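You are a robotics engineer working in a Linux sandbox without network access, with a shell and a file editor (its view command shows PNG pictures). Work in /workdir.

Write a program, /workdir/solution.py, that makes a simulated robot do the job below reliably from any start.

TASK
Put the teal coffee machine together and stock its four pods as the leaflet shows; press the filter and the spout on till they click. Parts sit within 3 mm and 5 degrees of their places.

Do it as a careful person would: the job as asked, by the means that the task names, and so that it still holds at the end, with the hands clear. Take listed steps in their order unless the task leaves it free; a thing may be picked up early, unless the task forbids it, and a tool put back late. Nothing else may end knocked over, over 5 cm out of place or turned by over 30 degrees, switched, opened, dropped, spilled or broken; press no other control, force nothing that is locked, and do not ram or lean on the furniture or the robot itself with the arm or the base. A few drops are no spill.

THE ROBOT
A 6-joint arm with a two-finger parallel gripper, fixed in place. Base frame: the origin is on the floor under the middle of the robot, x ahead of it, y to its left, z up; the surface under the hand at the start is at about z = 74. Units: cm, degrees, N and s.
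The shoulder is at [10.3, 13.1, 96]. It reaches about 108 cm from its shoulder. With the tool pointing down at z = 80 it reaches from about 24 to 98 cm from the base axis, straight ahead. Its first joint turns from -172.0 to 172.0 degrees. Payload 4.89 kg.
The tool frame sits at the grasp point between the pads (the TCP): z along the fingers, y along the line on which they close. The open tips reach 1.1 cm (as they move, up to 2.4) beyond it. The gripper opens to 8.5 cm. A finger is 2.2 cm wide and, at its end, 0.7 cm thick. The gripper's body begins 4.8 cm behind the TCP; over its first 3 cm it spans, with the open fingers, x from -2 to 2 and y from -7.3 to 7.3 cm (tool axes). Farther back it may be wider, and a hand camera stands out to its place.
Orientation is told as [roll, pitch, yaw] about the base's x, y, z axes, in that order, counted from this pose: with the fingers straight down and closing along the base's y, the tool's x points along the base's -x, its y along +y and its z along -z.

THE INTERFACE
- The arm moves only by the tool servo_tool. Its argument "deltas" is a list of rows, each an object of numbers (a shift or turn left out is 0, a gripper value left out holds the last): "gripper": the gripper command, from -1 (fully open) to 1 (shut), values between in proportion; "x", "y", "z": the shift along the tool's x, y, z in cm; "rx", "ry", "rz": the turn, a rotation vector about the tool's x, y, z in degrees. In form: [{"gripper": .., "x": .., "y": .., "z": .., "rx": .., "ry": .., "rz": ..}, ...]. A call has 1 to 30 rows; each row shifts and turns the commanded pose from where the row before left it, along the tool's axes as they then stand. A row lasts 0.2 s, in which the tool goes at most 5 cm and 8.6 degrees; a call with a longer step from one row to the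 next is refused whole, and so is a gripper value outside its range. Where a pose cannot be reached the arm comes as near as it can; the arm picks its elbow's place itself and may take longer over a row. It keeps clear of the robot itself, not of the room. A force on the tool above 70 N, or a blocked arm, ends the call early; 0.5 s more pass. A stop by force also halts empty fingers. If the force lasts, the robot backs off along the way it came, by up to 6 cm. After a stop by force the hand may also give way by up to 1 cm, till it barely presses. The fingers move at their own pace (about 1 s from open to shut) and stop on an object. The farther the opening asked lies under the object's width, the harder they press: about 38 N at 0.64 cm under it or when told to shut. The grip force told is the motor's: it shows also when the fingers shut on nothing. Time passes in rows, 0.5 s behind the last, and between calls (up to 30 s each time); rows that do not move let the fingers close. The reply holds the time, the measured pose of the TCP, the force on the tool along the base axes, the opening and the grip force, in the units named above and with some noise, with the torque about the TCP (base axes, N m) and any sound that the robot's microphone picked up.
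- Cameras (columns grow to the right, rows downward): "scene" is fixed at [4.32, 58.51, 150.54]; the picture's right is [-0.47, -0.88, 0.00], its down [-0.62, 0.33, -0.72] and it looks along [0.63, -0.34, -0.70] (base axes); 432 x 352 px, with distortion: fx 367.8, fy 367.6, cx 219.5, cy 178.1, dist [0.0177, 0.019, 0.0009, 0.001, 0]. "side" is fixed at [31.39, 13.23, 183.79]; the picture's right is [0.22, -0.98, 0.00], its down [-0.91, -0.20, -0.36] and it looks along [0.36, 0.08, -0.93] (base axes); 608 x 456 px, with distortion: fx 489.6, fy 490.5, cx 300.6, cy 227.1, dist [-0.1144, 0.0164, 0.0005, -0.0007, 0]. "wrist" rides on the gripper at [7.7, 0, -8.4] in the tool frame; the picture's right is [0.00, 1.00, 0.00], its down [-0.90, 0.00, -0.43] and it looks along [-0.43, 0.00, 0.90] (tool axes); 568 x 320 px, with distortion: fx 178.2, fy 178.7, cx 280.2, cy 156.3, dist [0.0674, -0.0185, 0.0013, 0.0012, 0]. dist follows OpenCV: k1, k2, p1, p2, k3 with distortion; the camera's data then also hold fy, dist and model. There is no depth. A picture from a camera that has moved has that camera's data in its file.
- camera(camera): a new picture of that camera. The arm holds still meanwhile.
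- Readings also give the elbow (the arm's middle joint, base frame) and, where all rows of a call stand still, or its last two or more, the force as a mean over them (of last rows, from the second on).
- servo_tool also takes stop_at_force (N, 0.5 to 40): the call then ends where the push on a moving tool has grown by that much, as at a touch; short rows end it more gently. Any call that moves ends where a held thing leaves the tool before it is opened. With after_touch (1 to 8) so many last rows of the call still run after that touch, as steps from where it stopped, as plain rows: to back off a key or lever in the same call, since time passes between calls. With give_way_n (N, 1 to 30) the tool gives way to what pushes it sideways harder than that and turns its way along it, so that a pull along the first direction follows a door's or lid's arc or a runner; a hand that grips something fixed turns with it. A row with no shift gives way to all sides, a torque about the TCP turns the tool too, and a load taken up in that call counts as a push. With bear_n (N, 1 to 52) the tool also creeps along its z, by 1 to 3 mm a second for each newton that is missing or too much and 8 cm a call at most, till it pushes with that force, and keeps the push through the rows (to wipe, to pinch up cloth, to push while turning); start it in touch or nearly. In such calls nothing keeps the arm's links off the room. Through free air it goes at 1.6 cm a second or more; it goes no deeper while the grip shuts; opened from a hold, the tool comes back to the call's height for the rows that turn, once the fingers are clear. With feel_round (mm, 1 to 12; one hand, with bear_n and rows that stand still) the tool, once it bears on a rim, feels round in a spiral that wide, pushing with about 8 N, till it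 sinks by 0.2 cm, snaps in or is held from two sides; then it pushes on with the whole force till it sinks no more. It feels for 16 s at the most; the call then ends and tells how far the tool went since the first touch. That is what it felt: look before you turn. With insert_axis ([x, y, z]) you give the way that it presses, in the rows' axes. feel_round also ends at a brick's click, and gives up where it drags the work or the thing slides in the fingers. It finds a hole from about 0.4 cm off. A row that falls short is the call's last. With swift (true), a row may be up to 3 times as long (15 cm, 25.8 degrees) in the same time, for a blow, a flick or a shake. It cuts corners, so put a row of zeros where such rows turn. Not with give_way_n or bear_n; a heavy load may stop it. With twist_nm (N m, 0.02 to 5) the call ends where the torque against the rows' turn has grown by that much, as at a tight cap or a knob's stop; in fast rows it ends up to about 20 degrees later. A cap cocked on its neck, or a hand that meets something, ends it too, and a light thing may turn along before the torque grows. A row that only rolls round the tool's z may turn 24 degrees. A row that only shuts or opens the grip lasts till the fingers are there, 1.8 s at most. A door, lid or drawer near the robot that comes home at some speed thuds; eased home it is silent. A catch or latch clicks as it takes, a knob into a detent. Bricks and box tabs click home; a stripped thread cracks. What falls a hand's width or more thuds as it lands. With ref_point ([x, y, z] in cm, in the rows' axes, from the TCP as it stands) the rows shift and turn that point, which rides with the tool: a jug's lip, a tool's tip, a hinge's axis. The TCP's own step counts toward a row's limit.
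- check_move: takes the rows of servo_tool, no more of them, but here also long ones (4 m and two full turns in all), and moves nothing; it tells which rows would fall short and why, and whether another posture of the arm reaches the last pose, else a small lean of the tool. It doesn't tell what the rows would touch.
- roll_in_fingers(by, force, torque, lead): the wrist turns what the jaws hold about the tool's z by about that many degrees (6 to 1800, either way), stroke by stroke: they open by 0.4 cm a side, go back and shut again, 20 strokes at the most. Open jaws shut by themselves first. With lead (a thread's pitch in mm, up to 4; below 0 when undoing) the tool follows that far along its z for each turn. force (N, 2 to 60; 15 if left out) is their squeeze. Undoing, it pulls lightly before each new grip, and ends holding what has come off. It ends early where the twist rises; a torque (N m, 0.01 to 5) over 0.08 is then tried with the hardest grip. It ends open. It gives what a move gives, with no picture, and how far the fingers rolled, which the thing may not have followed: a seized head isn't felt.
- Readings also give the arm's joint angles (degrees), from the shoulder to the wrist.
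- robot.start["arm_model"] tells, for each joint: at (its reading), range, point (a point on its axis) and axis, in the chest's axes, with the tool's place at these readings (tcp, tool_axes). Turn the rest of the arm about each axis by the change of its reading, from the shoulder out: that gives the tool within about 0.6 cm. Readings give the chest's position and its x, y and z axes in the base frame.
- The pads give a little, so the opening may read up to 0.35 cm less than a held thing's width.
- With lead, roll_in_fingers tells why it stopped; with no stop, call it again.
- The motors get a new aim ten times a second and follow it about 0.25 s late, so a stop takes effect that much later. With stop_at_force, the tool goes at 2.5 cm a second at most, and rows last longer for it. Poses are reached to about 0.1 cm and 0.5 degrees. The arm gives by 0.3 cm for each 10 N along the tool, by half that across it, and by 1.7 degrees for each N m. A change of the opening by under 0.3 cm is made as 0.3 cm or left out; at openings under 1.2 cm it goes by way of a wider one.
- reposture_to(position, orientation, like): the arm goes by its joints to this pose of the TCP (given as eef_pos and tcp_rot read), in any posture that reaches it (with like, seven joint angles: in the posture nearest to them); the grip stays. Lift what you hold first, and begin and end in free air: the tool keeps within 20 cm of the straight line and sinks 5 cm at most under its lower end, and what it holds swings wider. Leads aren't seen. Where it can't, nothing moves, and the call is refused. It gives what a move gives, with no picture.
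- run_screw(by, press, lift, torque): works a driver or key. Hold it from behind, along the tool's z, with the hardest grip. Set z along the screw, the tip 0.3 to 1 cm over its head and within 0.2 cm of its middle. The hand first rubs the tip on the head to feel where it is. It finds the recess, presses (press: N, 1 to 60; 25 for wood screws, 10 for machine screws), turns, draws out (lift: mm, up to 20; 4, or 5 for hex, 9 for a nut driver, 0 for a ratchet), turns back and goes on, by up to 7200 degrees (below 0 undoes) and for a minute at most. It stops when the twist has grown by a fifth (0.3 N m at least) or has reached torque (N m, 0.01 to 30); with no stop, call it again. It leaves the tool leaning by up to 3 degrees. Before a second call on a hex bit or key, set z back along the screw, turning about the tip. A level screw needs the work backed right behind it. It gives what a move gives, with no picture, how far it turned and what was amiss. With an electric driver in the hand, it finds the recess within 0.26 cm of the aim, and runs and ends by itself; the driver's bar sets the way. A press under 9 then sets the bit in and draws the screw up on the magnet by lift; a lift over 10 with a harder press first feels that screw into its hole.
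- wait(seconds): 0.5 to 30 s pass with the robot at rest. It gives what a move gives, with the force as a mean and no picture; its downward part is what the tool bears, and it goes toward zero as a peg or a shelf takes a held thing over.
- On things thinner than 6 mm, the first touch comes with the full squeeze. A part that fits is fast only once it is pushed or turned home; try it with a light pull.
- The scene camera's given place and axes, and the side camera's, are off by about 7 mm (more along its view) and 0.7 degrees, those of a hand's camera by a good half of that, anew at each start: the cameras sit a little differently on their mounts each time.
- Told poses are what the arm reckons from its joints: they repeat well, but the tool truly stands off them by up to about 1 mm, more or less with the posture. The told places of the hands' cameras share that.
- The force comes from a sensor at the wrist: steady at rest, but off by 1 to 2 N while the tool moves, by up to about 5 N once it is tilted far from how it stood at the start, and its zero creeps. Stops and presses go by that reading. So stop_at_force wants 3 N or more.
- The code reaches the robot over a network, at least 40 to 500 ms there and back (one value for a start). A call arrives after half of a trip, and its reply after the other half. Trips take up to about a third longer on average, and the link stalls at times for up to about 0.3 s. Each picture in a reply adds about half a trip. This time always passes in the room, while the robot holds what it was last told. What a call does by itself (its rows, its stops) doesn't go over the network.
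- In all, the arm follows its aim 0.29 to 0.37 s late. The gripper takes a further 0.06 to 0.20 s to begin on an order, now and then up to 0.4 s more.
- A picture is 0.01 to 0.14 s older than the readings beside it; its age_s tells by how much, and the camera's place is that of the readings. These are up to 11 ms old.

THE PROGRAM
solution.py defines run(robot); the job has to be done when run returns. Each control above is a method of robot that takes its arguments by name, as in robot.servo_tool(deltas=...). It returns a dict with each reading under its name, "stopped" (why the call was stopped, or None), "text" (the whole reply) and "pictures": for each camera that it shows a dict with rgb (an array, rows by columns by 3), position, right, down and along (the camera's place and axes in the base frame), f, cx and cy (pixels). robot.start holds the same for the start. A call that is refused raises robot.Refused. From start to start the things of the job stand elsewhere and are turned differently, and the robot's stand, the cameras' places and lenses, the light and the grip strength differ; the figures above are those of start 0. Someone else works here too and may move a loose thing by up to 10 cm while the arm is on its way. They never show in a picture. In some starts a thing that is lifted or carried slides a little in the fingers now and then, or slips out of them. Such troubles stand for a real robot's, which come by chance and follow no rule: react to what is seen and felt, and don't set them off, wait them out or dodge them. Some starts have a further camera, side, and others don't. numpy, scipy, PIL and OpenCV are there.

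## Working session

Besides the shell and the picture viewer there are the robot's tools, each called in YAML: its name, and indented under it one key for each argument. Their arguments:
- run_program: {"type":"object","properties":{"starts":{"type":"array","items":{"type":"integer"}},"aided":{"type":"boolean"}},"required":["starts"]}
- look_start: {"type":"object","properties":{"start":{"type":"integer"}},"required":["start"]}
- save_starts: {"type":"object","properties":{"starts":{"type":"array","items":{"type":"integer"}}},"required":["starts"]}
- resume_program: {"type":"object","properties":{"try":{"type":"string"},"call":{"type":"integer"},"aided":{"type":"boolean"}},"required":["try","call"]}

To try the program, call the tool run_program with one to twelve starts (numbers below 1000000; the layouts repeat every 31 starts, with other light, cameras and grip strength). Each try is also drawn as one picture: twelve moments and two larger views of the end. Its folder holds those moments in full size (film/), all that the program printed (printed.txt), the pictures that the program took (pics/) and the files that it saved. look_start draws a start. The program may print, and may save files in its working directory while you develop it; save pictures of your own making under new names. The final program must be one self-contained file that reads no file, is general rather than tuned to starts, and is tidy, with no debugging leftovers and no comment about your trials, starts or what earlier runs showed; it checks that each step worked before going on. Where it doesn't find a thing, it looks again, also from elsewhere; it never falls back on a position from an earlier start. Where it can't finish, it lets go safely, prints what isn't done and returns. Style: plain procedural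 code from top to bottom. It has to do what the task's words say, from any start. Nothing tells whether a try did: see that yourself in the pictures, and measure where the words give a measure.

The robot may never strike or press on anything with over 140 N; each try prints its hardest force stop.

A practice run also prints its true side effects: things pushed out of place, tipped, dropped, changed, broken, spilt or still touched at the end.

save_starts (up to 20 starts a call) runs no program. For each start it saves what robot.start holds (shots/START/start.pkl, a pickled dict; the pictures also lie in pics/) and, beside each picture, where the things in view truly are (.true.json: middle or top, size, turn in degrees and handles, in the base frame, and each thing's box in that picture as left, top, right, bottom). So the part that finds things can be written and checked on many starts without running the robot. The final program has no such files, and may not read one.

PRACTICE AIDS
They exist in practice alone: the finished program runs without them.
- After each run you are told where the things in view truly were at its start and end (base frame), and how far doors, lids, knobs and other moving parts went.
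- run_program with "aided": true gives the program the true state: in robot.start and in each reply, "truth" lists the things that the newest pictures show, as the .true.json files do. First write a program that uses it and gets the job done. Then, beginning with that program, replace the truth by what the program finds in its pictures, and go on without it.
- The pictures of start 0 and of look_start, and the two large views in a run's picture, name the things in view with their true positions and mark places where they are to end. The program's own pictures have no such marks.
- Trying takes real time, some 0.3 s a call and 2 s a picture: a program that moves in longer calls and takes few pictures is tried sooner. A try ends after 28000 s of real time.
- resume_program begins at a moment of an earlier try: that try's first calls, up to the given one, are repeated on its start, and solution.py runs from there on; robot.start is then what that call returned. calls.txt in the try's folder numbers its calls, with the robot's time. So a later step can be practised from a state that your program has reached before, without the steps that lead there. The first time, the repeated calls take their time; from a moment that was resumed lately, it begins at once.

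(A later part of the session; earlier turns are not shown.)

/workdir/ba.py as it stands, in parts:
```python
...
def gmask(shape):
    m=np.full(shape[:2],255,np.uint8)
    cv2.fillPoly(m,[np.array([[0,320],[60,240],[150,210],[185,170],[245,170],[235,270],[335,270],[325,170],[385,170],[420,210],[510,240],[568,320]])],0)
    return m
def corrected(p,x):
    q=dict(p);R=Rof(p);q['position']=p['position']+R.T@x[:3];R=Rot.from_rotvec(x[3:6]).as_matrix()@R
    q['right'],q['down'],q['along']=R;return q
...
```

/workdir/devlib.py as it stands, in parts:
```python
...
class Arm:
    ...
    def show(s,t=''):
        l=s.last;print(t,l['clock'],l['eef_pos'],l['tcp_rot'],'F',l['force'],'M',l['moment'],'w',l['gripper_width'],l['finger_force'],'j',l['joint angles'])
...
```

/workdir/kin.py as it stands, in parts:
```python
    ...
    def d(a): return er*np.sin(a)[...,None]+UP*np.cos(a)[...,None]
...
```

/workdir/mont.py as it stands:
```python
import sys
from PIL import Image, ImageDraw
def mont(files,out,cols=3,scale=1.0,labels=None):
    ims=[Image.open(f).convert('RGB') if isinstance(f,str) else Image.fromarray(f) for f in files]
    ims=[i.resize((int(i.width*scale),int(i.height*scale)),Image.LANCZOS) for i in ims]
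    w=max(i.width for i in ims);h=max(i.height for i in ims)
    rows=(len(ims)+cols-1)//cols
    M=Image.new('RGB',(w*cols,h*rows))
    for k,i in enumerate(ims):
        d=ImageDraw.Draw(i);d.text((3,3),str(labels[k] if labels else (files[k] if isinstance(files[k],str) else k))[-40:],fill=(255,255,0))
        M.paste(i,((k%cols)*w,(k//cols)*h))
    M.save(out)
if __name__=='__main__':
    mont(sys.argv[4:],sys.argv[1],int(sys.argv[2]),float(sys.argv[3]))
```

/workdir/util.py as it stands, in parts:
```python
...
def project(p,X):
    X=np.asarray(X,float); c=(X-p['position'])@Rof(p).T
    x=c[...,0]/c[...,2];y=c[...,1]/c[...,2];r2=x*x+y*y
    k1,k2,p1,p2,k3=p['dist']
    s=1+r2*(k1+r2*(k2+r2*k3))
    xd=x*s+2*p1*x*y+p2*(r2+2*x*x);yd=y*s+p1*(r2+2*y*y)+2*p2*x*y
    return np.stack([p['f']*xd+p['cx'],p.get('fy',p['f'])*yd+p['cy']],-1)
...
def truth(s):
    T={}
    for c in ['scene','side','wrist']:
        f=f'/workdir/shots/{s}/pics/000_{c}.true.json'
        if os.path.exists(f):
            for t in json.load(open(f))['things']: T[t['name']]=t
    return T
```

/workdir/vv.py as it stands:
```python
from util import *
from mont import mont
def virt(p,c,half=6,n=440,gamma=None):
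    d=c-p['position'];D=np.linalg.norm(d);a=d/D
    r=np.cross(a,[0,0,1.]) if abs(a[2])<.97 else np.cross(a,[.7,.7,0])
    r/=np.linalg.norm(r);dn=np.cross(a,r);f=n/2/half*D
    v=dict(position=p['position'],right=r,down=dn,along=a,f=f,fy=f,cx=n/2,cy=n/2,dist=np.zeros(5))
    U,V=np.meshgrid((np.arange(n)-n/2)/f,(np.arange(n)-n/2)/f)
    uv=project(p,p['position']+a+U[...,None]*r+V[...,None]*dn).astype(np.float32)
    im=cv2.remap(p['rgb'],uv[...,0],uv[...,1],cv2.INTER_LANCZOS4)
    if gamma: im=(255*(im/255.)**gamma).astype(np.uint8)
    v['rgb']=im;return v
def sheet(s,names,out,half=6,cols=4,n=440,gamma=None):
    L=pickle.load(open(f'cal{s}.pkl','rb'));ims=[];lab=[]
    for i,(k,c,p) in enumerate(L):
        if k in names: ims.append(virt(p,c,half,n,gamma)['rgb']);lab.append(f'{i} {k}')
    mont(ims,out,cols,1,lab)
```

View /workdir/v/a.png

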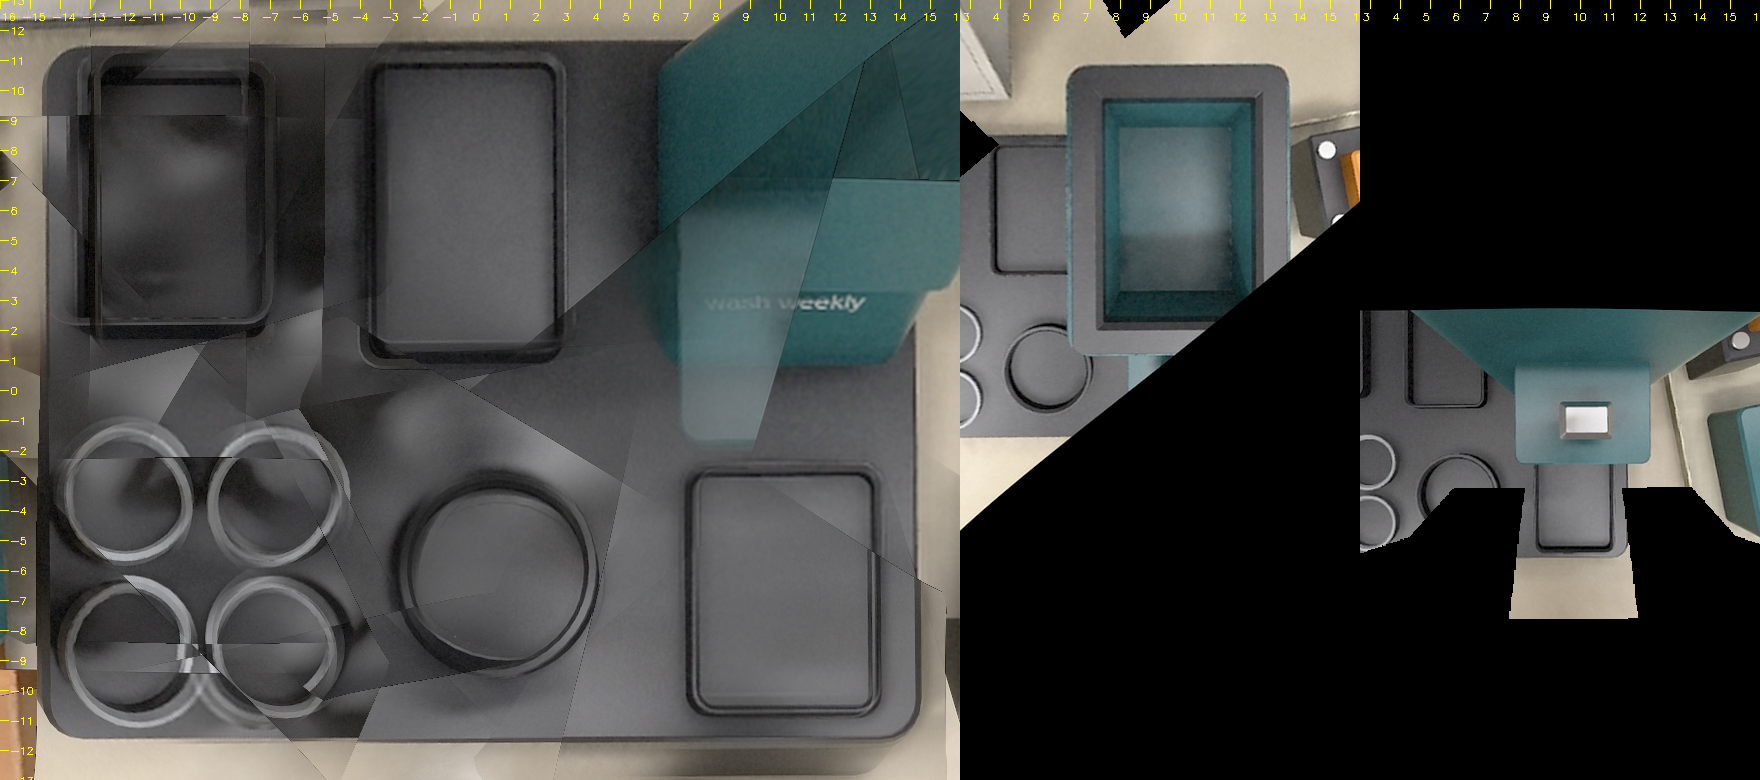

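```bash
mkdir -p /workdir/src; cd /workdir; cat > src/00_head.py <<'E'
"""Assemble the teal coffee machine and stock its pods, as its leaflet shows.

Every part has a small geometric model.  The hand camera finds the parts by
matching those models' outlines and colours, a planner picks a grasp that the
arm can use both where the part lies and where it belongs (setting the part
down in between where no single grasp will do), and each part is seated by
feel and then checked in a new picture.  Units: cm, degrees, N.
"""
from functools import lru_cache
from types import SimpleNamespace

import cv2
import numpy as np
from scipy.spatial import ConvexHull
from scipy.spatial.transform import Rotation

E
cat > src/10_geom.py <<'E'
# ---------------------------------------------------------------- geometry

X, Y, Z = np.eye(3)


def unit(v):
    v = np.asarray(v, float)
    return v / (np.linalg.norm(v, axis=-1, keepdims=True) + 1e-12)


def turn(axis, degrees):
    return Rotation.from_rotvec(np.radians(degrees) * np.asarray(axis, float)).as_matrix()


def pose(position=(0, 0, 0), rotation=np.eye(3)):
    """4 x 4 transform(s) from position(s) and rotation matrices."""
    position, rotation = np.asarray(position, float), np.asarray(rotation, float)
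    out = np.zeros(np.broadcast_shapes(position.shape[:-1], rotation.shape[:-2]) + (4, 4))
    out[..., :3, :3], out[..., :3, 3], out[..., 3, 3] = rotation, position, 1
    return out


def inverse(T):
    back = np.swapaxes(T[..., :3, :3], -1, -2)
    return pose(-(back @ T[..., :3, 3:])[..., 0], back)


def apply(T, points):
    return np.asarray(points, float) @ T[:3, :3].T + T[:3, 3]


def shifted(T, by):
    out = np.array(T)
    out[..., :3, 3] += by
    return out


def nudged(T, step, pivot=(0, 0, 0)):
    """T shifted by step[:3] and turned by step[3:] about its own point pivot."""
    spin = Rotation.from_rotvec(np.radians(step[3:6])).as_matrix()
    centre = apply(T, pivot)
    return pose(centre + step[:3] + spin @ (T[:3, 3] - centre), spin @ T[:3, :3])


def angle_between(A, B):
    trace = (A[..., :3, :3] * B[..., :3, :3]).sum((-1, -2))
    return np.degrees(np.arccos(np.clip((trace - 1) / 2, -1, 1)))


def tilt_of(T):
    return np.degrees(np.arccos(np.clip(T[2, 2], -1, 1)))


def outline(hx, hy, r, z, at=(0, 0)):
    """Corners of a rounded rectangle with half sides hx, hy (a circle if both equal r)."""
    r = max(min(r, hx, hy), 0.02)
    steps = 8 if r > 0.6 else 3
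    points = []
    for quarter, (sx, sy) in enumerate([(1, 1), (-1, 1), (-1, -1), (1, -1)]):
        a = (quarter + np.arange(steps + 1) / steps) * np.pi / 2
        points.append(np.c_[at[0] + sx * (hx - r) + r * np.cos(a),
                            at[1] + sy * (hy - r) + r * np.sin(a), np.full(steps + 1, z)])
    return np.concatenate(points)


def block(hx, hy, r, z0, z1, bevel=0.0, at=(0, 0), taper=0.0, foot=0.0):
    """Corners of an upright convex block, bevelled at its top and its foot."""
    levels = {(foot, z0), (0.0, z0 + foot), (taper, z1 - bevel), (taper + bevel, z1)}
    return np.concatenate([outline(hx - d, hy - d, r - d, z, at) for d, z in sorted(levels)])


def post(r, z0, z1, bevel=0.0, **more):
    return block(r, r, r, z0, z1, bevel, **more)


def ring(r, z, at=(0, 0)):
    return outline(r, r, r, z, at)


def solid_of(corners):
    """A convex solid: its corners, face planes and a ball around it."""
    planes = np.unique(ConvexHull(corners).equations.round(5), axis=0)
    centre = (corners.min(0) + corners.max(0)) / 2
    return SimpleNamespace(corners=corners, planes=planes, centre=centre,
                           radius=np.linalg.norm(corners - centre, axis=1).max())


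def creases(corners):
    """The edges of a convex solid, each as its two ends and its two face normals."""
    hull = ConvexHull(corners)
    normals = hull.equations[:, :3]
    return [(*corners[np.delete(face, k)], normals[i], normals[j])
            for i, face in enumerate(hull.simplices) for k, j in enumerate(hull.neighbors[i])
            if i < j and normals[i] @ normals[j] < 0.9999]


def edge_samples(blocks, lines, spacing):
    """Points along all edges, with their direction, face normals and share of length."""
    edges = [edge for corners in blocks for edge in creases(corners)]
    for line in lines:
        ends = np.roll(line, -1, 0) if len(line) > 2 else line[1:]
        edges += [(a, b, Z, -Z) for a, b in zip(line, ends)]
    rows = []
    for a, b, first, second in edges:
        length = np.linalg.norm(b - a)
        count = int(np.ceil(length / spacing - 0.01))
        rows += [np.r_[a + (b - a) * (k + 0.5) / count, (b - a) / length, first, second,
                       length / count] for k in range(count)]
    rows = np.array(rows)
    return SimpleNamespace(at=rows[:, :3], along=rows[:, 3:6], first=rows[:, 6:9],
                           second=rows[:, 9:12], length=rows[:, 12])


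def hidden_by(solid, eye, points):
    """Which points the solid hides from the eye (both in the solid's frame)."""
    rays = eye - points
    nearest = np.clip(((solid.centre - points) * rays).sum(1) / (rays * rays).sum(1), 0, 1)
    close = np.linalg.norm(points + nearest[:, None] * rays - solid.centre, axis=1) < solid.radius
    out = np.zeros(len(points), bool)
    if close.any():
        height = points[close] @ solid.planes[:, :3].T + solid.planes[:, 3] + 0.02
        climb = rays[close] @ solid.planes[:, :3].T + 1e-12
        crossing = -height / climb
        enter = np.where(climb < 0, crossing, 0).max(1)
        leave = np.where(climb > 0, crossing, 1).min(1)
        out[close] = np.maximum(enter, 0) < np.minimum(leave, 1)
    return out


E
cat > dimfit.py <<'E'
import pickle,sys
exec(open('/workdir/src/00_head.py').read()+open('/workdir/src/10_geom.py').read())
import util
from vv import virt
from mont import mont
from ba import gmask,corrected
def prof_search(p,uv,n,rng):
    img=p.setdefault('f32',cv2.GaussianBlur(p['rgb'].astype(np.float32),(0,0),0.5))
    s=np.arange(-rng-1,rng+1.01,0.25);t=np.c_[-n[:,1],n[:,0]];acc=0
    for o in (-1,0,1):
        q=(uv[:,None]+s[None,:,None]*n[:,None]+o*t[:,None]).astype(np.float32)
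        acc=acc+cv2.remap(img,q[...,0],q[...,1],cv2.INTER_CUBIC)/3
    g=np.linalg.norm(acc[:,4:]-acc[:,:-4],axis=2);s=s[2:-2]
    pk=(g[:,1:-1]>g[:,:-2])&(g[:,1:-1]>=g[:,2:])
    sc=np.where(pk,np.sqrt(g[:,1:-1])*np.exp(-.5*(s[1:-1]/rng*1.5)**2),0);k=sc.argmax(1)+1;i=np.arange(len(k))
    a,b,c=g[i,k-1],g[i,k],g[i,k+1]
    return s[k]+.25*np.clip(.5*(a-c)/(a-2*b+c-1e-9),-1,1),np.where(sc.max(1)>0,b,0)
def elements(blocks,lines):
    V=np.concatenate(list(blocks)+list(lines));E=[];o=0
    for b in blocks:
        h=ConvexHull(b);N=h.equations[:,:3]
        for i,f in enumerate(h.simplices):
            for k,j in enumerate(h.neighbors[i]):
                if i<j and N[i]@N[j]<.9999: E.append((*(np.delete(f,k)+o),*N[i],*N[j]))
        o+=len(b)
    for l in lines:
        for i in range(len(l) if len(l)>2 else 1): E.append((o+i,o+(i+1)%len(l),0,0,1,0,0,-1))
        o+=len(l)
    S=[]
    for e in E:
        n=int(np.ceil(np.linalg.norm(V[e[0]]-V[e[1]])/.3-.01))
        S+=[(*e,(k+.5)/n) for k in range(n)]
    return V,np.array(S)
def visible(p,T,V,S,sol,occ):
    a,b=V[S[:,0].astype(int)],V[S[:,1].astype(int)];P=a+(b-a)*S[:,8:]
    eye=apply(inverse(T),p['position']);v=eye-P
    ok=((v*S[:,2:5]).sum(1)*(v*S[:,5:8]).sum(1)<0)
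    W=apply(T,P);d=W-p['position'];ok&=(d@p['along'])/np.linalg.norm(d,axis=1)>.5
    uv=util.project(p,W);ok&=(uv[:,0]>6)&(uv[:,0]<561)&(uv[:,1]>6)&(uv[:,1]<313)
    i=np.nonzero(ok)[0];i=i[GM[uv[i,1].astype(int),uv[i,0].astype(int)]>0]
    for s in sol: i=i[~hidden_by(s,eye,P[i])]
    for To,s in occ: i=i[~hidden_by(s,apply(inverse(To),p['position']),apply(inverse(To),W[i]))]
    return i
GM=gmask((320,568))
def dimfit(make,par,T,pics,occ=(),fixed=(),psig=(.5,.5,.001,.001,.001,3),rngs=(6,4,3,2,2,1.5,1.5),mount=False,maxd=25,sig=.15,show=None,half=6,ctr=None,quiet=False,nshow=6):
    names=[k for k in par if k not in fixed];x=np.r_[np.zeros(12),[par[k] for k in names]];x0=x.copy()
    sg=np.r_[psig,[.2]*3 if mount else [1e-5]*3,[.005]*3 if mount else [1e-7]*3,[sig]*len(names)]
    def get(x): return nudged(T,x[:6]),make(SimpleNamespace(**{**par,**dict(zip(names,x[12:]))}))
    for rng in rngs:
        Tx,(B,Ln)=get(x);V,S=elements(B,Ln);sol=[solid_of(b) for b in B];obs=[]
        for p0 in pics:
            p=corrected(p0,x[6:12]);i=visible(p,Tx,V,S,sol,occ)
            s=S[i];a,b=V[s[:,0].astype(int)],V[s[:,1].astype(int)];W=apply(Tx,a+(b-a)*s[:,8:]);D=np.linalg.norm(W-p['position'],axis=1)
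            k=D<maxd
            if k.sum()<10: continue
            s,a,b,W=s[k],a[k],b[k],W[k]
            uv=util.project(p,W);t=unit(util.project(p,W+.01*unit(b-a)@Tx[:3,:3].T)-uv);n=np.c_[t[:,1],-t[:,0]]
            off,g=prof_search(p,uv,n,rng);p0['f32']=p['f32']
            w=np.clip((g-2)/12,0,1)/(1+(off/(rng/3))**2)
            obs.append((p0,s,uv+off[:,None]*n,n,np.sqrt(w)))
        def res(x):
            Tx,(B,Ln)=get(x);V=apply(Tx,np.concatenate(list(B)+list(Ln)));out=[]
            for p0,s,tg,n,w in obs:
                a,b=V[s[:,0].astype(int)],V[s[:,1].astype(int)]
                out.append(((util.project(corrected(p0,x[6:12]),a+(b-a)*s[:,8:])-tg)*n).sum(1)*w/2)
            return np.concatenate(out+[(x-x0)/sg])
        r=res(x);J=np.stack([(res(x+np.eye(len(x))[k]*1e-4)-r)/1e-4 for k in range(len(x))],1)
        H=np.linalg.inv(J.T@J);x=x-H@J.T@r
    Tx,(B,Ln)=get(x);sd=np.sqrt(np.diag(H))
    if not quiet:
        print('views',len(obs),'rms',round(2*r.std(),2),'pos',Tx[:3,3].round(3),'rpy',Rotation.from_matrix(Tx[:3,:3]).as_euler('xyz',degrees=True).round(2),*(['mount',x[6:9].round(3),np.degrees(x[9:12]).round(3)] if mount else []))
        print('   ',', '.join(f'{k}={v:.2f}'+('?' if e>.03 else '') for k,v,e in zip(names,x[12:],sd[12:])))
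    if show is not None:
        V,S=elements(B,Ln);sol=[solid_of(b) for b in B];c=apply(Tx,(V.min(0)+V.max(0))/2 if ctr is None else ctr)
        def vis(o):
            u=util.project(o[0],c);d=c-o[0]['position']
            return -len(o[1])*(40<u[1]<220)*(60<u[0]<500)*(d@o[0]['along']>0)/np.linalg.norm(d)
        for o in sorted(obs,key=vis)[:nshow]:
            p=corrected(o[0],x[6:12]);v=virt(p,c,half,310,.7);s=o[1];a,b=V[s[:,0].astype(int)],V[s[:,1].astype(int)]
            W=apply(Tx,a+(b-a)*s[:,8:]);W=W[(W-v['position'])@v['along']>1]
            for u in util.project(v,W):
                if abs(u).max()<1000: cv2.circle(v['rgb'],tuple(int(q*16) for q in u),10,(255,255,0),-1,cv2.LINE_AA,4)
            show.append(v['rgb'])
    return Tx,{**par,**dict(zip(names,x[12:]))},x[6:12]
def occluders(s,skip):
    out=[]
    for k,t in util.truth(s).items():
        if k==skip: continue
        h=np.array(t['size'])/2;T=pose([*t['centre'][:2],t['foot_top_z'][0]],turn(Z,t['yaw']))
        if s==30 and k=='drip tray': T=pose([41.5,39.6,74.4],turn(Z,-50))
        if 'coffee machine' in k: out+=[(T,solid_of(block(14.6,11.8,1,0,2))),(T,solid_of(block(4.1,5.3,.5,0,17,at=(10,6))))]
        else: out.append((T,solid_of(block(h[0],h[1],h[0] if h[0]==h[1] else .3,0,2*h[2]))))
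    return out
def tpose(s,k):
    t=util.truth(s)[k];return pose([*t['centre'][:2],t['foot_top_z'][0]],turn(Z,t['yaw']))
E
cat > f1.py <<'E'
from dimfit import *
L=pickle.load(open('cal30.pkl','rb'));P=[l[2] for l in L]
def mk(p):
    B=[block(14.6,11.8,p.pr,0,p.ph,p.pb),block(p.tx,p.ty,.6,p.ph,p.th,p.tb,at=(p.cx,p.cy)),block(p.kx,p.ky,.55,p.th,p.kh,p.kb,at=(p.cx,p.cy)),
       block(p.sx,p.sy,.3,p.s0,p.s1,.1,at=(p.cx,p.scy)),block(p.gx,p.gy,.05,p.s1,p.g1,p.gb,at=(p.cx,p.gcy))]
    Ln=[ring(r,z,(x,y)) for r,z in ((p.ro,p.rz),(p.ri,p.rz2)) for x in (p.x0,p.x1) for y in (p.y0,p.y1)]
    return B,Ln
par=dict(pr=1.2,ph=2,pb=.15,tx=4,ty=5.2,th=16,tb=.1,cx=10,cy=6,kx=3.7,ky=4.9,kh=17,kb=.05,sx=2.2,sy=1.7,s0=10,s1=12,scy=-.8,gx=.8,gy=.6,g1=13.3,gb=.2,gcy=-1,ro=2.3,ri=1.95,rz=2.5,rz2=2.35,x0=-11.7,x1=-6.8,y0=-3.5,y1=-8.6)
ims=[]
T,par,m=dimfit(mk,par,tpose(30,'teal coffee machine'),P[117:],occluders(30,'teal coffee machine'),rngs=(12,10,8,6,6,4,4,3,2,2),sig=.5,mount=True,show=ims,ctr=(-9,-6,2),half=7)
T,par,m=dimfit(mk,par,T,P[117:],occluders(30,'teal coffee machine'),rngs=(3,2,2,1.5),sig=.3,mount=True,show=ims,ctr=(10,0,13),half=7)
mont(ims,'v/a.png',6)
E
time python3 f1.py
```

```text
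views 44 rms 0.31 pos [70.399 29.481 74.   ] rpy [ -0.     0.   -48.57] mount [-0.032  0.044 -0.023] [-0.087 -0.046  0.008]
    pr=1.42, ph=2.30, pb=0.23, tx=3.98, ty=5.13, th=16.22, tb=-0.01, cx=10.02, cy=5.97, kx=3.71, ky=4.96, kh=17.07, kb=0.18, sx=2.25, sy=1.64, s0=10.24, s1=12.18, scy=-0.84, gx=0.76, gy=0.52, g1=13.30?, gb=0.08?, gcy=-1.19, ro=2.28, ri=1.93, rz=2.75, rz2=2.63, x0=-11.90, x1=-6.89, y0=-3.50, y1=-8.50
views 44 rms 0.25 pos [70.399 29.48  74.   ] rpy [ -0.     0.   -48.57] mount [-0.03   0.039 -0.022] [-0.069 -0.04   0.003]
    pr=1.43?, ph=2.30, pb=0.23, tx=3.98, ty=5.13, th=16.22, tb=-0.01, cx=10.02, cy=5.97, kx=3.71, ky=4.96, kh=17.07, kb=0.18, sx=2.24, sy=1.64, s0=10.24, s1=12.23, scy=-0.84, gx=0.78, gy=0.53, g1=13.29?, gb=0.11?, gcy=-1.19, ro=2.28, ri=1.93, rz=2.75, rz2=2.63, x0=-11.90, x1=-6.89, y0=-3.50, y1=-8.50
real	0m6.873s
user	0m8.111s
sys	0m0.320s
```

View /workdir/v/a.png

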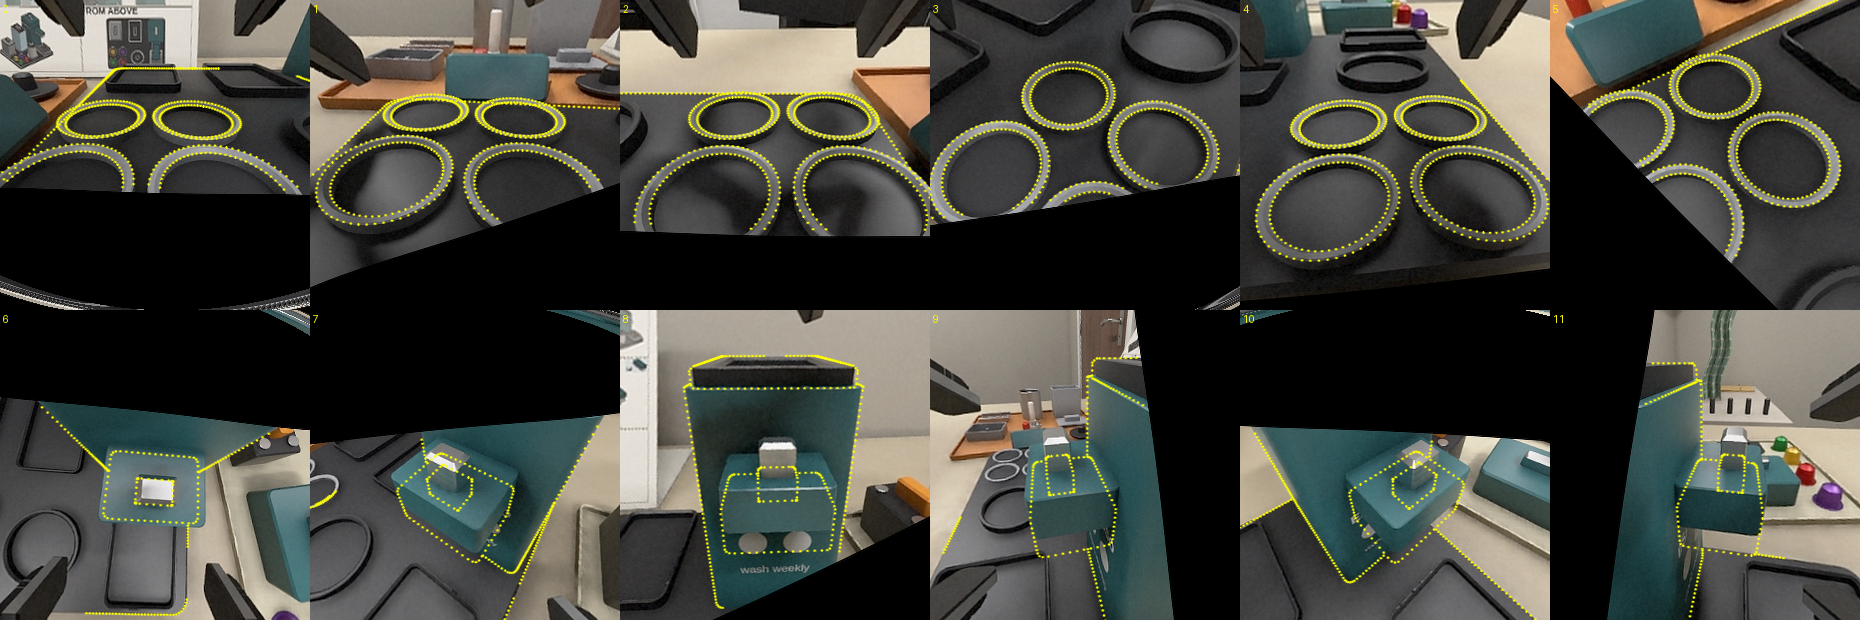

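```bash
cd /workdir; cat > f1.py <<'E'
from dimfit import *
L=pickle.load(open('cal30.pkl','rb'));P=[l[2] for l in L]
def mk(p):
    B=[block(14.6,11.8,p.pr,0,p.ph,p.pb),block(p.tx,p.ty,.6,p.ph,p.th,.1,at=(p.cx,p.cy)),block(p.kx,p.ky,.55,p.th,p.kh,p.kb,at=(p.cx,p.cy)),
       block(p.sx,p.sy,.3,p.s0,p.s1,.1,at=(p.cx,p.scy)),block(p.gx,p.gy,.05,p.s1,p.g1,p.gb,at=(p.cx,p.gcy))]
    Ln=[ring(r,z,(x,y)) for r,z in ((p.ro,p.rz),(p.ri,p.rz2)) for x in (p.x0,p.x1) for y in (p.y0,p.y1)]
    Ln+=[outline(p.vx,p.vy,.02,p.vz,(p.cx,p.cy)),outline(p.wx,p.wy,.02,p.wz,(p.cx,p.cy))]
    B+=[block(p.bhx,p.bhy,.7,p.ph,p.bz,at=(p.bx,p.by)),block(p.thx,p.thy,.7,p.ph,p.tz,at=(p.tcx,p.tcy)),block(p.dhx,p.dhy,.7,p.ph,p.dz,at=(p.dx,p.dy)),post(p.jr,p.ph,p.jz,at=(p.jx,p.jy))]
    Ln+=[outline(p.bhx-p.iw,p.bhy-p.iw,.3,p.bz+.01,at=(p.bx,p.by)),outline(p.thx-p.iw,p.thy-p.iw,.3,p.tz+.01,at=(p.tcx,p.tcy)),outline(p.dhx-p.iw,p.dhy-p.iw,.3,p.dz+.01,at=(p.dx,p.dy)),ring(p.jr-p.iw,p.jz+.01,at=(p.jx,p.jy))]
    return B,Ln
par=dict(pr=1.42, ph=2.30, pb=0.23, tx=3.98, ty=5.13, th=16.22, cx=10.02, cy=5.97, kx=3.71, ky=4.96, kh=17.07, kb=0.18, sx=2.24, sy=1.64, s0=11.2, s1=13.2, scy=-0.84, gx=0.78, gy=0.53, g1=14.6, gb=0.2, gcy=-1.1, ro=2.28, ri=1.93, rz=2.75, rz2=2.63, x0=-11.90, x1=-6.89, y0=-3.50, y1=-8.50,
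 vx=2.85,vy=4.05,vz=17.2,wx=2.6,wy=3.8,wz=17.3,bhx=3.25,bhy=4.45,bz=2.9,bx=-10.2,by=6.5,thx=3.35,thy=5.15,tz=2.9,tcx=-.3,tcy=6,dhx=3.35,dhy=4.25,dz=2.9,dx=10,dy=-6.6,jr=3.35,jz=2.9,jx=.6,jy=-6.1,iw=.35)
for k in ('vx','vy','vz','wx','wy','wz'): par.pop(k)
mk0=mk
def mk(p):
    p.vx=p.vy=p.wx=p.wy=1;p.vz=p.wz=5;return mk0(p)
ims=[]
T,par,m=dimfit(mk,par,tpose(30,'teal coffee machine'),P[117:],occluders(30,'teal coffee machine'),rngs=(8,6,6,4,4,3,2,2),sig=.5,mount=True,show=ims,ctr=(0,-3,2),half=9,maxd=20)
T,par,m=dimfit(mk,par,T,P[117:],occluders(30,'teal coffee machine'),rngs=(3,2,2,1.5),sig=.3,mount=True,show=ims,ctr=(10,-1,13.5),half=3.5,maxd=20)
T,par,m=dimfit(mk,par,T,P[117:],occluders(30,'teal coffee machine'),rngs=(1.5,),sig=.3,mount=True,show=ims,ctr=(-5,6,2.5),half=8,maxd=20,quiet=True)
mont(ims,'v/a.png',6)
pickle.dump((T,par,m),open('mach30.pkl','wb'))
E
time python3 f1.py
```

```text
views 44 rms 0.36 pos [70.395 29.483 74.   ] rpy [ -0.     0.   -48.58] mount [-0.033  0.051 -0.027] [-0.119 -0.05  -0.01 ]
    pr=1.42?, ph=2.25, pb=0.17, tx=3.99, ty=5.12, th=16.16, cx=10.03, cy=5.98, kx=3.74, ky=5.00, kh=17.08, kb=0.22, sx=2.21, sy=1.63, s0=11.31, s1=13.30, scy=-0.87, gx=0.68, gy=0.50, g1=14.74?, gb=0.25?, gcy=-1.21, ro=2.28, ri=1.93, rz=2.76, rz2=2.63, x0=-11.90, x1=-6.89, y0=-3.50, y1=-8.51, bhx=3.16, bhy=4.46, bz=2.95, bx=-10.21, by=6.46, thx=3.23, thy=5.23, tz=2.84, tcx=-0.47, tcy=6.19, dhx=3.22, dhy=4.08, dz=2.85, dx=10.00, dy=-6.81, jr=3.32, jz=2.79, jx=0.56, jy=-6.16, iw=0.24
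views 44 rms 0.29 pos [70.396 29.482 74.   ] rpy [ -0.     0.   -48.58] mount [-0.033  0.046 -0.022] [-0.098 -0.061 -0.013]
    pr=1.42?, ph=2.25, pb=0.18, tx=3.99, ty=5.12, th=16.16, cx=10.03, cy=5.97, kx=3.73, ky=4.99, kh=17.08, kb=0.21, sx=2.20, sy=1.66, s0=11.31, s1=13.30, scy=-0.84, gx=0.69, gy=0.50, g1=14.74?, gb=0.25?, gcy=-1.21, ro=2.27, ri=1.93, rz=2.76, rz2=2.63, x0=-11.90, x1=-6.89, y0=-3.50, y1=-8.50, bhx=3.16, bhy=4.47, bz=2.99, bx=-10.21, by=6.39, thx=3.24, thy=5.24, tz=2.86, tcx=-0.48, tcy=6.19, dhx=3.24, dhy=4.09, dz=2.86, dx=10.01, dy=-6.80, jr=3.33, jz=2.80, jx=0.57, jy=-6.18, iw=0.26
real	0m8.889s
user	0m10.269s
sys	0m0.184s
```

View /workdir/v/a.png

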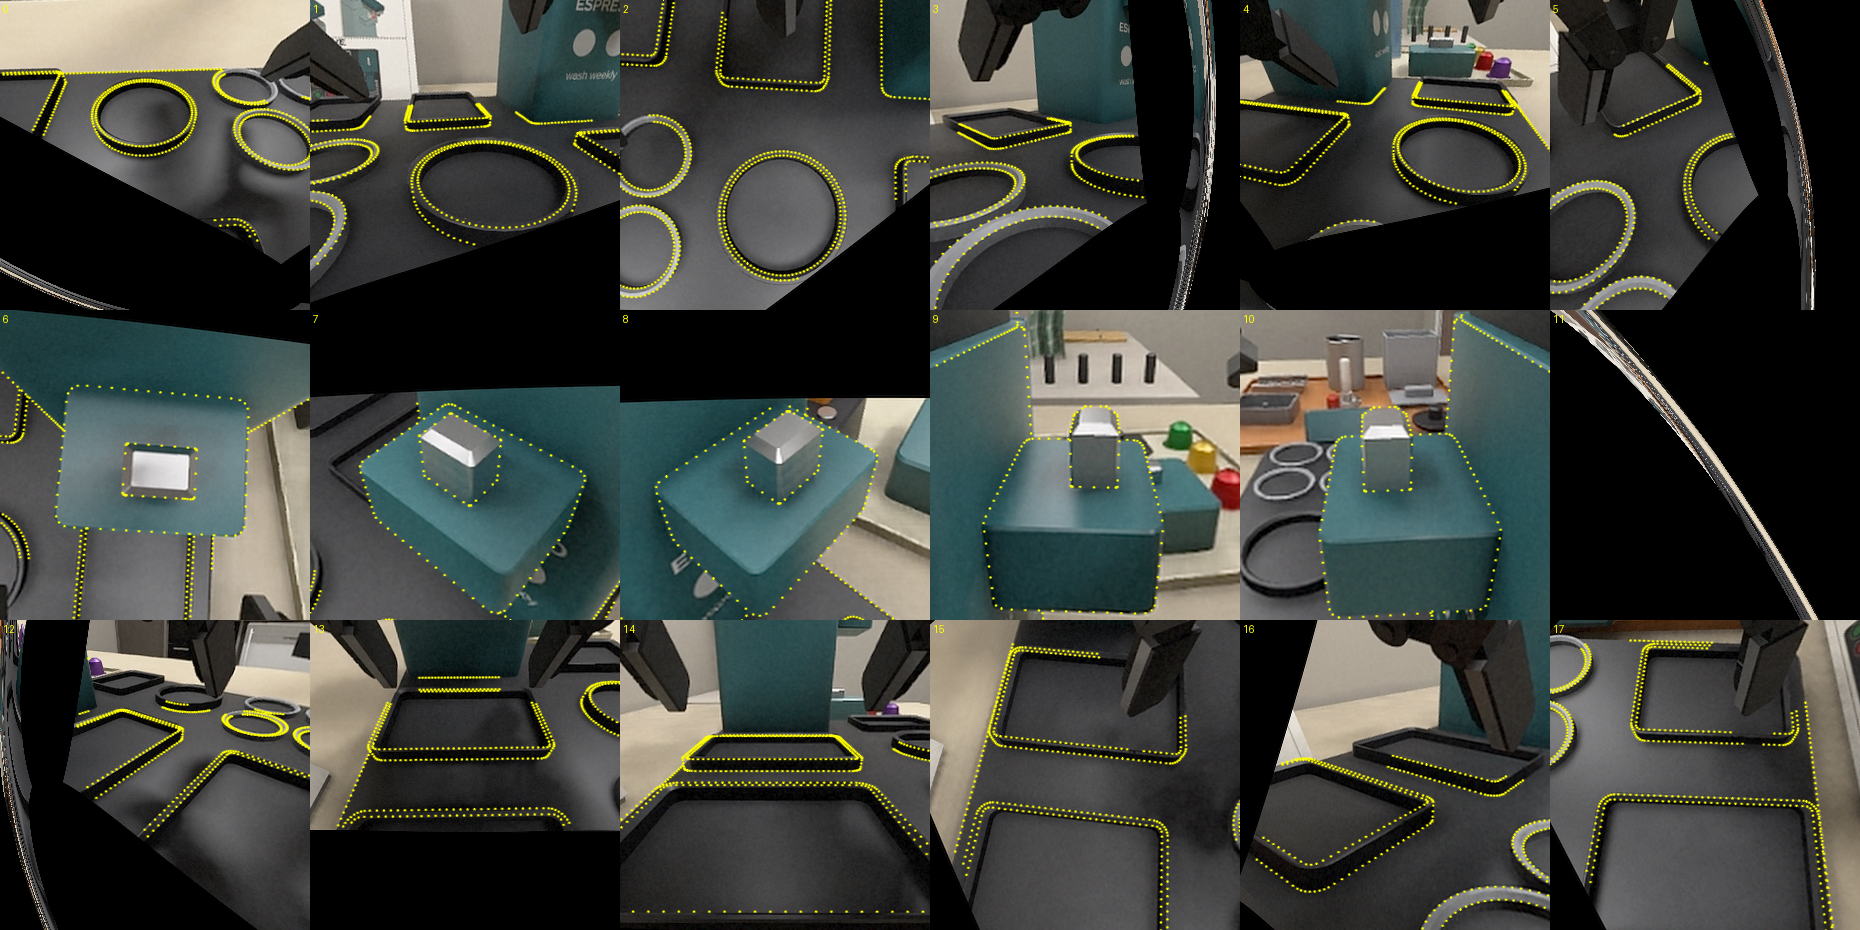

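```bash
cd /workdir; cat > f2.py <<'E'
from dimfit import *
L=pickle.load(open('cal30.pkl','rb'));TM,par,m=pickle.load(open('mach30.pkl','rb'))
P=[corrected(l[2],m) for l in L]
for p in P: p['position']=p['position']-[0,0,.06]
pickle.dump((P,TM),open('P30.pkl','wb'))
occ=occluders(30,'teal coffee machine')+[(TM,solid_of(block(4.1,5.3,.5,0,17,at=(10,6))))]
ims=[]
for name,hx,hy,r,inits in [('box',2.8,4,.7,[(-10.2,6.2),(-10.4,6.4),(-10.0,6.0)]),('tank',2.9,4.7,.7,[(-.5,6.2),(-.3,6),(-.6,6.0)]),('drip',2.9,3.8,.7,[(10,-6.8),(10.1,-6.7)]),('jug',2.9,2.9,9,[(.6,-6.2),(.5,-6.1)])]:
  for k,c in enumerate(inits):
    def mk(p): return [block(hx+p.o,hy+p.o,r,2.2,p.z,at=(p.x,p.y))],[outline(hx+p.i,hy+p.i,r-.3,p.z2,at=(p.x,p.y))]
    print(name,end=' ')
    dimfit(mk,dict(o=.35,z=2.8,x=c[0],y=c[1],i=.05,z2=2.81),TM,P[117:],occ,fixed=('z2',),psig=[1e-4]*6,rngs=(4,4,3,3,2,2,1.5),maxd=20,show=ims if k==0 else None,half=6,nshow=3)
def mk(p): return [],[outline(p.hx,p.hy,.02,p.z,(p.x,p.y))]
dimfit(mk,dict(hx=2.6,hy=3.8,z=16.4,x=10,y=6),TM,P[149:155],psig=[1e-4]*6,show=ims,nshow=3)
dimfit(mk,dict(hx=2.85,hy=4.05,z=17,x=10,y=6),TM,P[149:155],psig=[1e-4]*6,show=ims,nshow=3,rngs=(3,3,2,2))
mont(ims,'v/a.png',6)
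E
time python3 f2.py
cat > f3.py <<'E'
from dimfit import *
P,TM=pickle.load(open('P30.pkl','rb'))
D={
'drip tray':(lambda p:([block(p.hx,p.hy,p.r,0,p.h,.03)],[outline(p.hx-p.w,p.hy-p.w,.15,p.h+.01)]),dict(hx=2.9,hy=3.8,r=.4,h=2.2,w=.25)),
'red float':(lambda p:([post(p.r,0,p.h,p.b)],[]),dict(r=.8,h=2.8,b=.25)),
'cup grid':(lambda p:([block(p.w,p.hy,.1,p.z0,p.h,.05,at=(s*p.x,0)) for s in (-1,1)]+[block(p.x-p.w,p.sw,.02,p.z0,p.sz,at=(0,s*y)) for s in (-1,1) for y in (p.y1,p.y2,p.y3,p.y4)],[]),dict(w=.2,hy=3.8,z0=.5,h=1.7,x=2.7,sw=.17,sz=.8,y1=1.2,y2=2,y3=2.8,y4=3.6)),
'grey pod box':(lambda p:([block(p.hx,p.hy,p.r,0,p.h,.03)],[outline(p.hx-p.w,p.hy-p.w,.15,p.h+.01)]),dict(hx=2.8,hy=4,r=.4,h=8,w=.25)),
'grey box lid':(lambda p:([block(p.hx,p.hy,p.r,p.z0,p.z1,p.b),block(p.kx,p.ky,.4,p.z1,p.h,p.kb)],[]),dict(hx=2.8,hy=4,r=.4,z0=.5,z1=.9,b=.1,kx=.6,ky=1.8,h=2.3,kb=.2)),
'frother jug':(lambda p:([post(p.r,0,p.h,p.b,foot=.1)],[ring(p.ri,p.h+.01)]),dict(r=2.9,h=7.5,b=.05,ri=2.6)),
'frother whisk':(lambda p:([post(p.r,0,p.z1,.15),post(p.r2,p.z1,p.z2),post(p.r3,p.z2,p.h,p.b)],[]),dict(r=1.9,z1=.6,r2=.8,z2=1.6,r3=.7,h=6.2,b=.2)),
'round frother lid':(lambda p:([post(p.r,p.z0,p.z1,p.b),post(p.kr,p.z1,p.h,p.kb)],[]),dict(r=2.9,z0=.5,z1=.9,b=.1,kr=.9,h=2.4,kb=.2)),
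'clear water tank':(lambda p:([block(p.hx,p.hy,p.r,0,p.h,.03)],[outline(p.hx-p.w,p.hy-p.w,.15,p.h+.01)]),dict(hx=2.9,hy=4.7,r=.4,h=14,w=.25)),
'black tank lid':(lambda p:([block(p.hx,p.hy,p.r,p.z0,p.z1,p.b),block(p.kx,p.ky,.4,p.z1,p.h,p.kb)],[]),dict(hx=2.9,hy=4.7,r=.4,z0=.5,z1=.9,b=.1,kx=.6,ky=1.8,h=2.3,kb=.2)),
'brew unit':(lambda p:([block(p.hx,p.hy,p.r,0,p.z1,p.b),block(p.kx,p.ky,.4,p.z1,p.h,p.kb)]+[post(p.br,p.z1,p.bz,at=(a*p.bx,b*p.by)) for a in (-1,1) for b in (-1,1)],[]),dict(hx=2.55,hy=3.75,r=.3,z1=5,b=.1,kx=.7,ky=2.1,h=6.6,kb=.2,br=.55,bz=5.2,bx=1.65,by=2.6)),
'teal machine hood':(lambda p:([block(p.hx,p.hy,p.r,0,p.z1,p.b),block(p.kx,p.ky,.4,p.z1,p.h,p.kb)],[]),dict(hx=4,hy=5.2,r=.7,z1=3.7,b=.15,kx=.65,ky=1.9,h=5.1,kb=.2)),
'gold coffee pod':(lambda p:([post(p.r,0,p.z1),post(p.r2,p.z1,p.h,p.b,taper=p.t)],[]),dict(r=1.85,z1=.15,r2=1.5,h=2.8,b=.45,t=.3)),
}
D['green coffee pod']=D['gold coffee pod']
ims=[]
for k,(mk,par) in D.items():
    T=tpose(30,k)
    if k=='drip tray': T=pose([41.5,39.6,74.4],turn(Z,-50))
    print(k,end=': ')
    near=[p for p in P if np.linalg.norm(p['position']-T[:3,3])<24]
    dimfit(mk,par,T,near,occluders(30,k),rngs=(5,4,4,3,3,2,2,1.5),show=ims,nshow=2,half=9 if 'tank' in k else 3 if 'pod'==k[-3:] or 'float' in k else 6)
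mk=lambda p:([post(p.r,0,p.z1,p.b1),post(p.r2,p.z1,p.h,p.b)],[])
print('filter',end=' ');dimfit(mk,dict(r=1.5,z1=6,b1=.2,r2=.8,h=13,b=.2),pose([98.2,16.3,74.4]),P[54:77]+P[98:103],occluders(30,''),rngs=(14,12,10,8,6,4,3,3,2,2),sig=.5,show=ims,nshow=2,half=8)
mont(ims,'v/b.png',6)
E
time python3 f3.py
```

```text
box views 21 rms 0.28 pos [70.398 29.482 74.   ] rpy [ -0.     0.   -48.57]
    o=0.35, z=2.96, x=-10.20, y=6.20, i=0.05?
box views 21 rms 0.3 pos [70.398 29.482 74.   ] rpy [ -0.     0.   -48.57]
    o=0.31, z=2.87, x=-10.45, y=6.46, i=0.05?
box views 21 rms 0.29 pos [70.398 29.482 74.   ] rpy [ -0.     0.   -48.57]
    o=0.23, z=2.79, x=-10.06, y=6.08, i=0.17
tank views 26 rms 0.27 pos [70.398 29.482 74.   ] rpy [ -0.     0.   -48.57]
    o=0.36, z=2.73, x=-0.48, y=6.01, i=0.07
tank views 25 rms 0.26 pos [70.398 29.482 74.   ] rpy [ -0.     0.   -48.57]
    o=0.34, z=2.98, x=-0.47, y=6.00, i=0.05?
tank views 25 rms 0.3 pos [70.398 29.482 74.   ] rpy [ -0.     0.   -48.57]
    o=0.28, z=2.75, x=-0.56, y=5.93, i=0.14
drip views 18 rms 0.3 pos [70.398 29.482 74.   ] rpy [ -0.     0.   -48.57]
    o=0.34, z=2.70, x=10.02, y=-6.82, i=0.06
drip views 18 rms 0.31 pos [70.398 29.482 74.   ] rpy [ -0.     0.   -48.57]
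    o=0.34, z=2.77, x=10.02, y=-6.80, i=0.06
jug views 27 rms 0.32 pos [70.398 29.482 74.   ] rpy [ -0.     0.   -48.57]
    o=0.44, z=2.65, x=0.57, y=-6.21, i=0.10
jug views 27 rms 0.31 pos [70.398 29.482 74.   ] rpy [ -0.     0.   -48.57]
    o=0.45, z=2.65, x=0.50, y=-6.18, i=0.08
views 6 rms 0.2 pos [70.398 29.482 74.   ] rpy [ -0.     0.   -48.57]
    hx=2.58, hy=3.80, z=16.21, x=10.00, y=5.95
views 6 rms 0.25 pos [70.398 29.482 74.   ] rpy [ -0.     0.   -48.57]
    hx=2.79, hy=3.98, z=17.02, x=10.00, y=5.97
drip tray: views 34 rms 0.33 pos [41.52  39.557 74.4  ] rpy [  0.    -0.   -50.02]
    hx=2.89, hy=3.75, r=0.40, h=2.16, w=0.25
red float: views 37 rms 0.26 pos [48.263 44.847 74.4  ] rpy [-0.   -0.   50.98]
    r=0.79, h=2.83?, b=0.21?
cup grid: views 25 rms 0.3 pos [33.837 47.517 74.4  ] rpy [  0.    -0.   -44.94]
    w=0.23, hy=3.78, z0=0.60, h=1.69, x=2.64, sw=0.17, sz=0.89, y1=1.21, y2=2.01, y3=2.80, y4=3.60
grey pod box: views 32 rms 0.3 pos [47.603 62.022 74.4  ] rpy [  0.     0.   -44.98]
    hx=2.78, hy=4.00, r=0.47, h=8.00, w=0.21
grey box lid: views 32 rms 0.24 pos [53.619 56.011 74.4  ] rpy [ -0.     0.   -45.02]
    hx=2.78, hy=3.99, r=0.49?, z0=0.83, z1=0.91, b=0.03, kx=0.70, ky=1.99, h=2.30, kb=0.19?
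frother jug: views 42 rms 0.31 pos [40.541 54.947 74.4  ] rpy [ -0.    -0.   -45.52]
    r=2.88, h=7.45, b=-0.03, ri=2.60
frother whisk: views 43 rms 0.29 pos [46.204 49.297 74.4  ] rpy [  0.     0.   -44.97]
    r=1.90, z1=0.66, r2=0.76, z2=1.69, r3=0.65, h=6.22, b=0.21
round frother lid: views 36 rms 0.24 pos [59.846 50.506 74.4  ] rpy [ -0.     0.   -44.94]
    r=2.89, z0=0.60, z1=0.90, b=0.05, kr=0.89, h=2.38, kb=0.17?
clear water tank: views 16 rms 0.28 pos [104.084   6.911  74.4  ] rpy [  0.     0.   -37.89]
    hx=2.86, hy=4.65, r=0.35, h=14.01, w=0.18
black tank lid: views 23 rms 0.25 pos [96.397 -2.945 74.4  ] rpy [ -0.    -0.   -38.02]
    hx=2.85, hy=4.66, r=0.44?, z0=0.59, z1=0.84, b=-0.05, kx=0.70, ky=1.99, h=2.29, kb=0.17?
brew unit: views 15 rms 0.28 pos [90.988 17.759 74.4  ] rpy [ -0.     0.   -37.97]
    hx=2.51, hy=3.73, r=0.28?, z1=5.04, b=0.25, kx=0.72, ky=2.03, h=6.62, kb=0.23?, br=0.57, bz=5.30, bx=1.61, by=2.52
teal machine hood: views 32 rms 0.26 pos [85.458  6.595 74.4  ] rpy [ -0.     0.   -37.88]
    hx=3.98, hy=5.20, r=0.82, z1=3.70, b=0.19, kx=0.70, ky=2.00, h=5.11, kb=0.22
gold coffee pod: views 22 rms 0.28 pos [86.69  -6.537 74.4  ] rpy [  0.    -0.   -37.81]
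    r=1.83, z1=0.17, r2=1.50, h=2.68, b=0.42?, t=0.29
green coffee pod: views 19 rms 0.29 pos [ 91.483 -10.267  74.4  ] rpy [  0.     0.   -38.53]
    r=1.84, z1=0.18, r2=1.51, h=2.64?, b=0.38?, t=0.29
filter 
real	0m6.762s
user	0m10.926s
sys	0m0.294s
Traceback (most recent call last):
  File "/workdir/f3.py", line 27, in <module>
    print('filter',end=' ');dimfit(mk,dict(r=1.5,z1=6,b1=.2,r2=.8,h=13,b=.2),pose([98.2,16.3,74.4]),P[54:77]+P[98:103],occluders(30,''),rngs=(14,12,10,8,6,4,3,3,2,2),sig=.5,show=ims,nshow=2,half=8)
                            ~~~~~~^^^^^^^^^^^^^^^^^^^^^^^^^^^^^^^^^^^^^^^^^^^^^^^^^^^^^^^^^^^^^^^^^^^^^^^^^^^^^^^^^^^^^^^^^^^^^^^^^^^^^^^^^^^^^^^^^^^^^^^^^^^^^^^^^^^^^^^^^^^^^^^^^^^^^^^^^^^^^^^^^^^
  File "/workdir/dimfit.py", line 67, in dimfit
    r=res(x);J=np.stack([(res(x+np.eye(len(x))[k]*1e-4)-r)/1e-4 for k in range(len(x))],1)
                          ~~~^^^^^^^^^^^^^^^^^^^^^^^^^^
  File "/workdir/dimfit.py", line 64, in res
    a,b=V[s[:,0].astype(int)],V[s[:,1].astype(int)]
        ~^^^^^^^^^^^^^^^^^^^^
IndexError: index 214 is out of bounds for axis 0 with size 196

real	0m12.862s
user	0m21.206s
sys	0m0.335s
```

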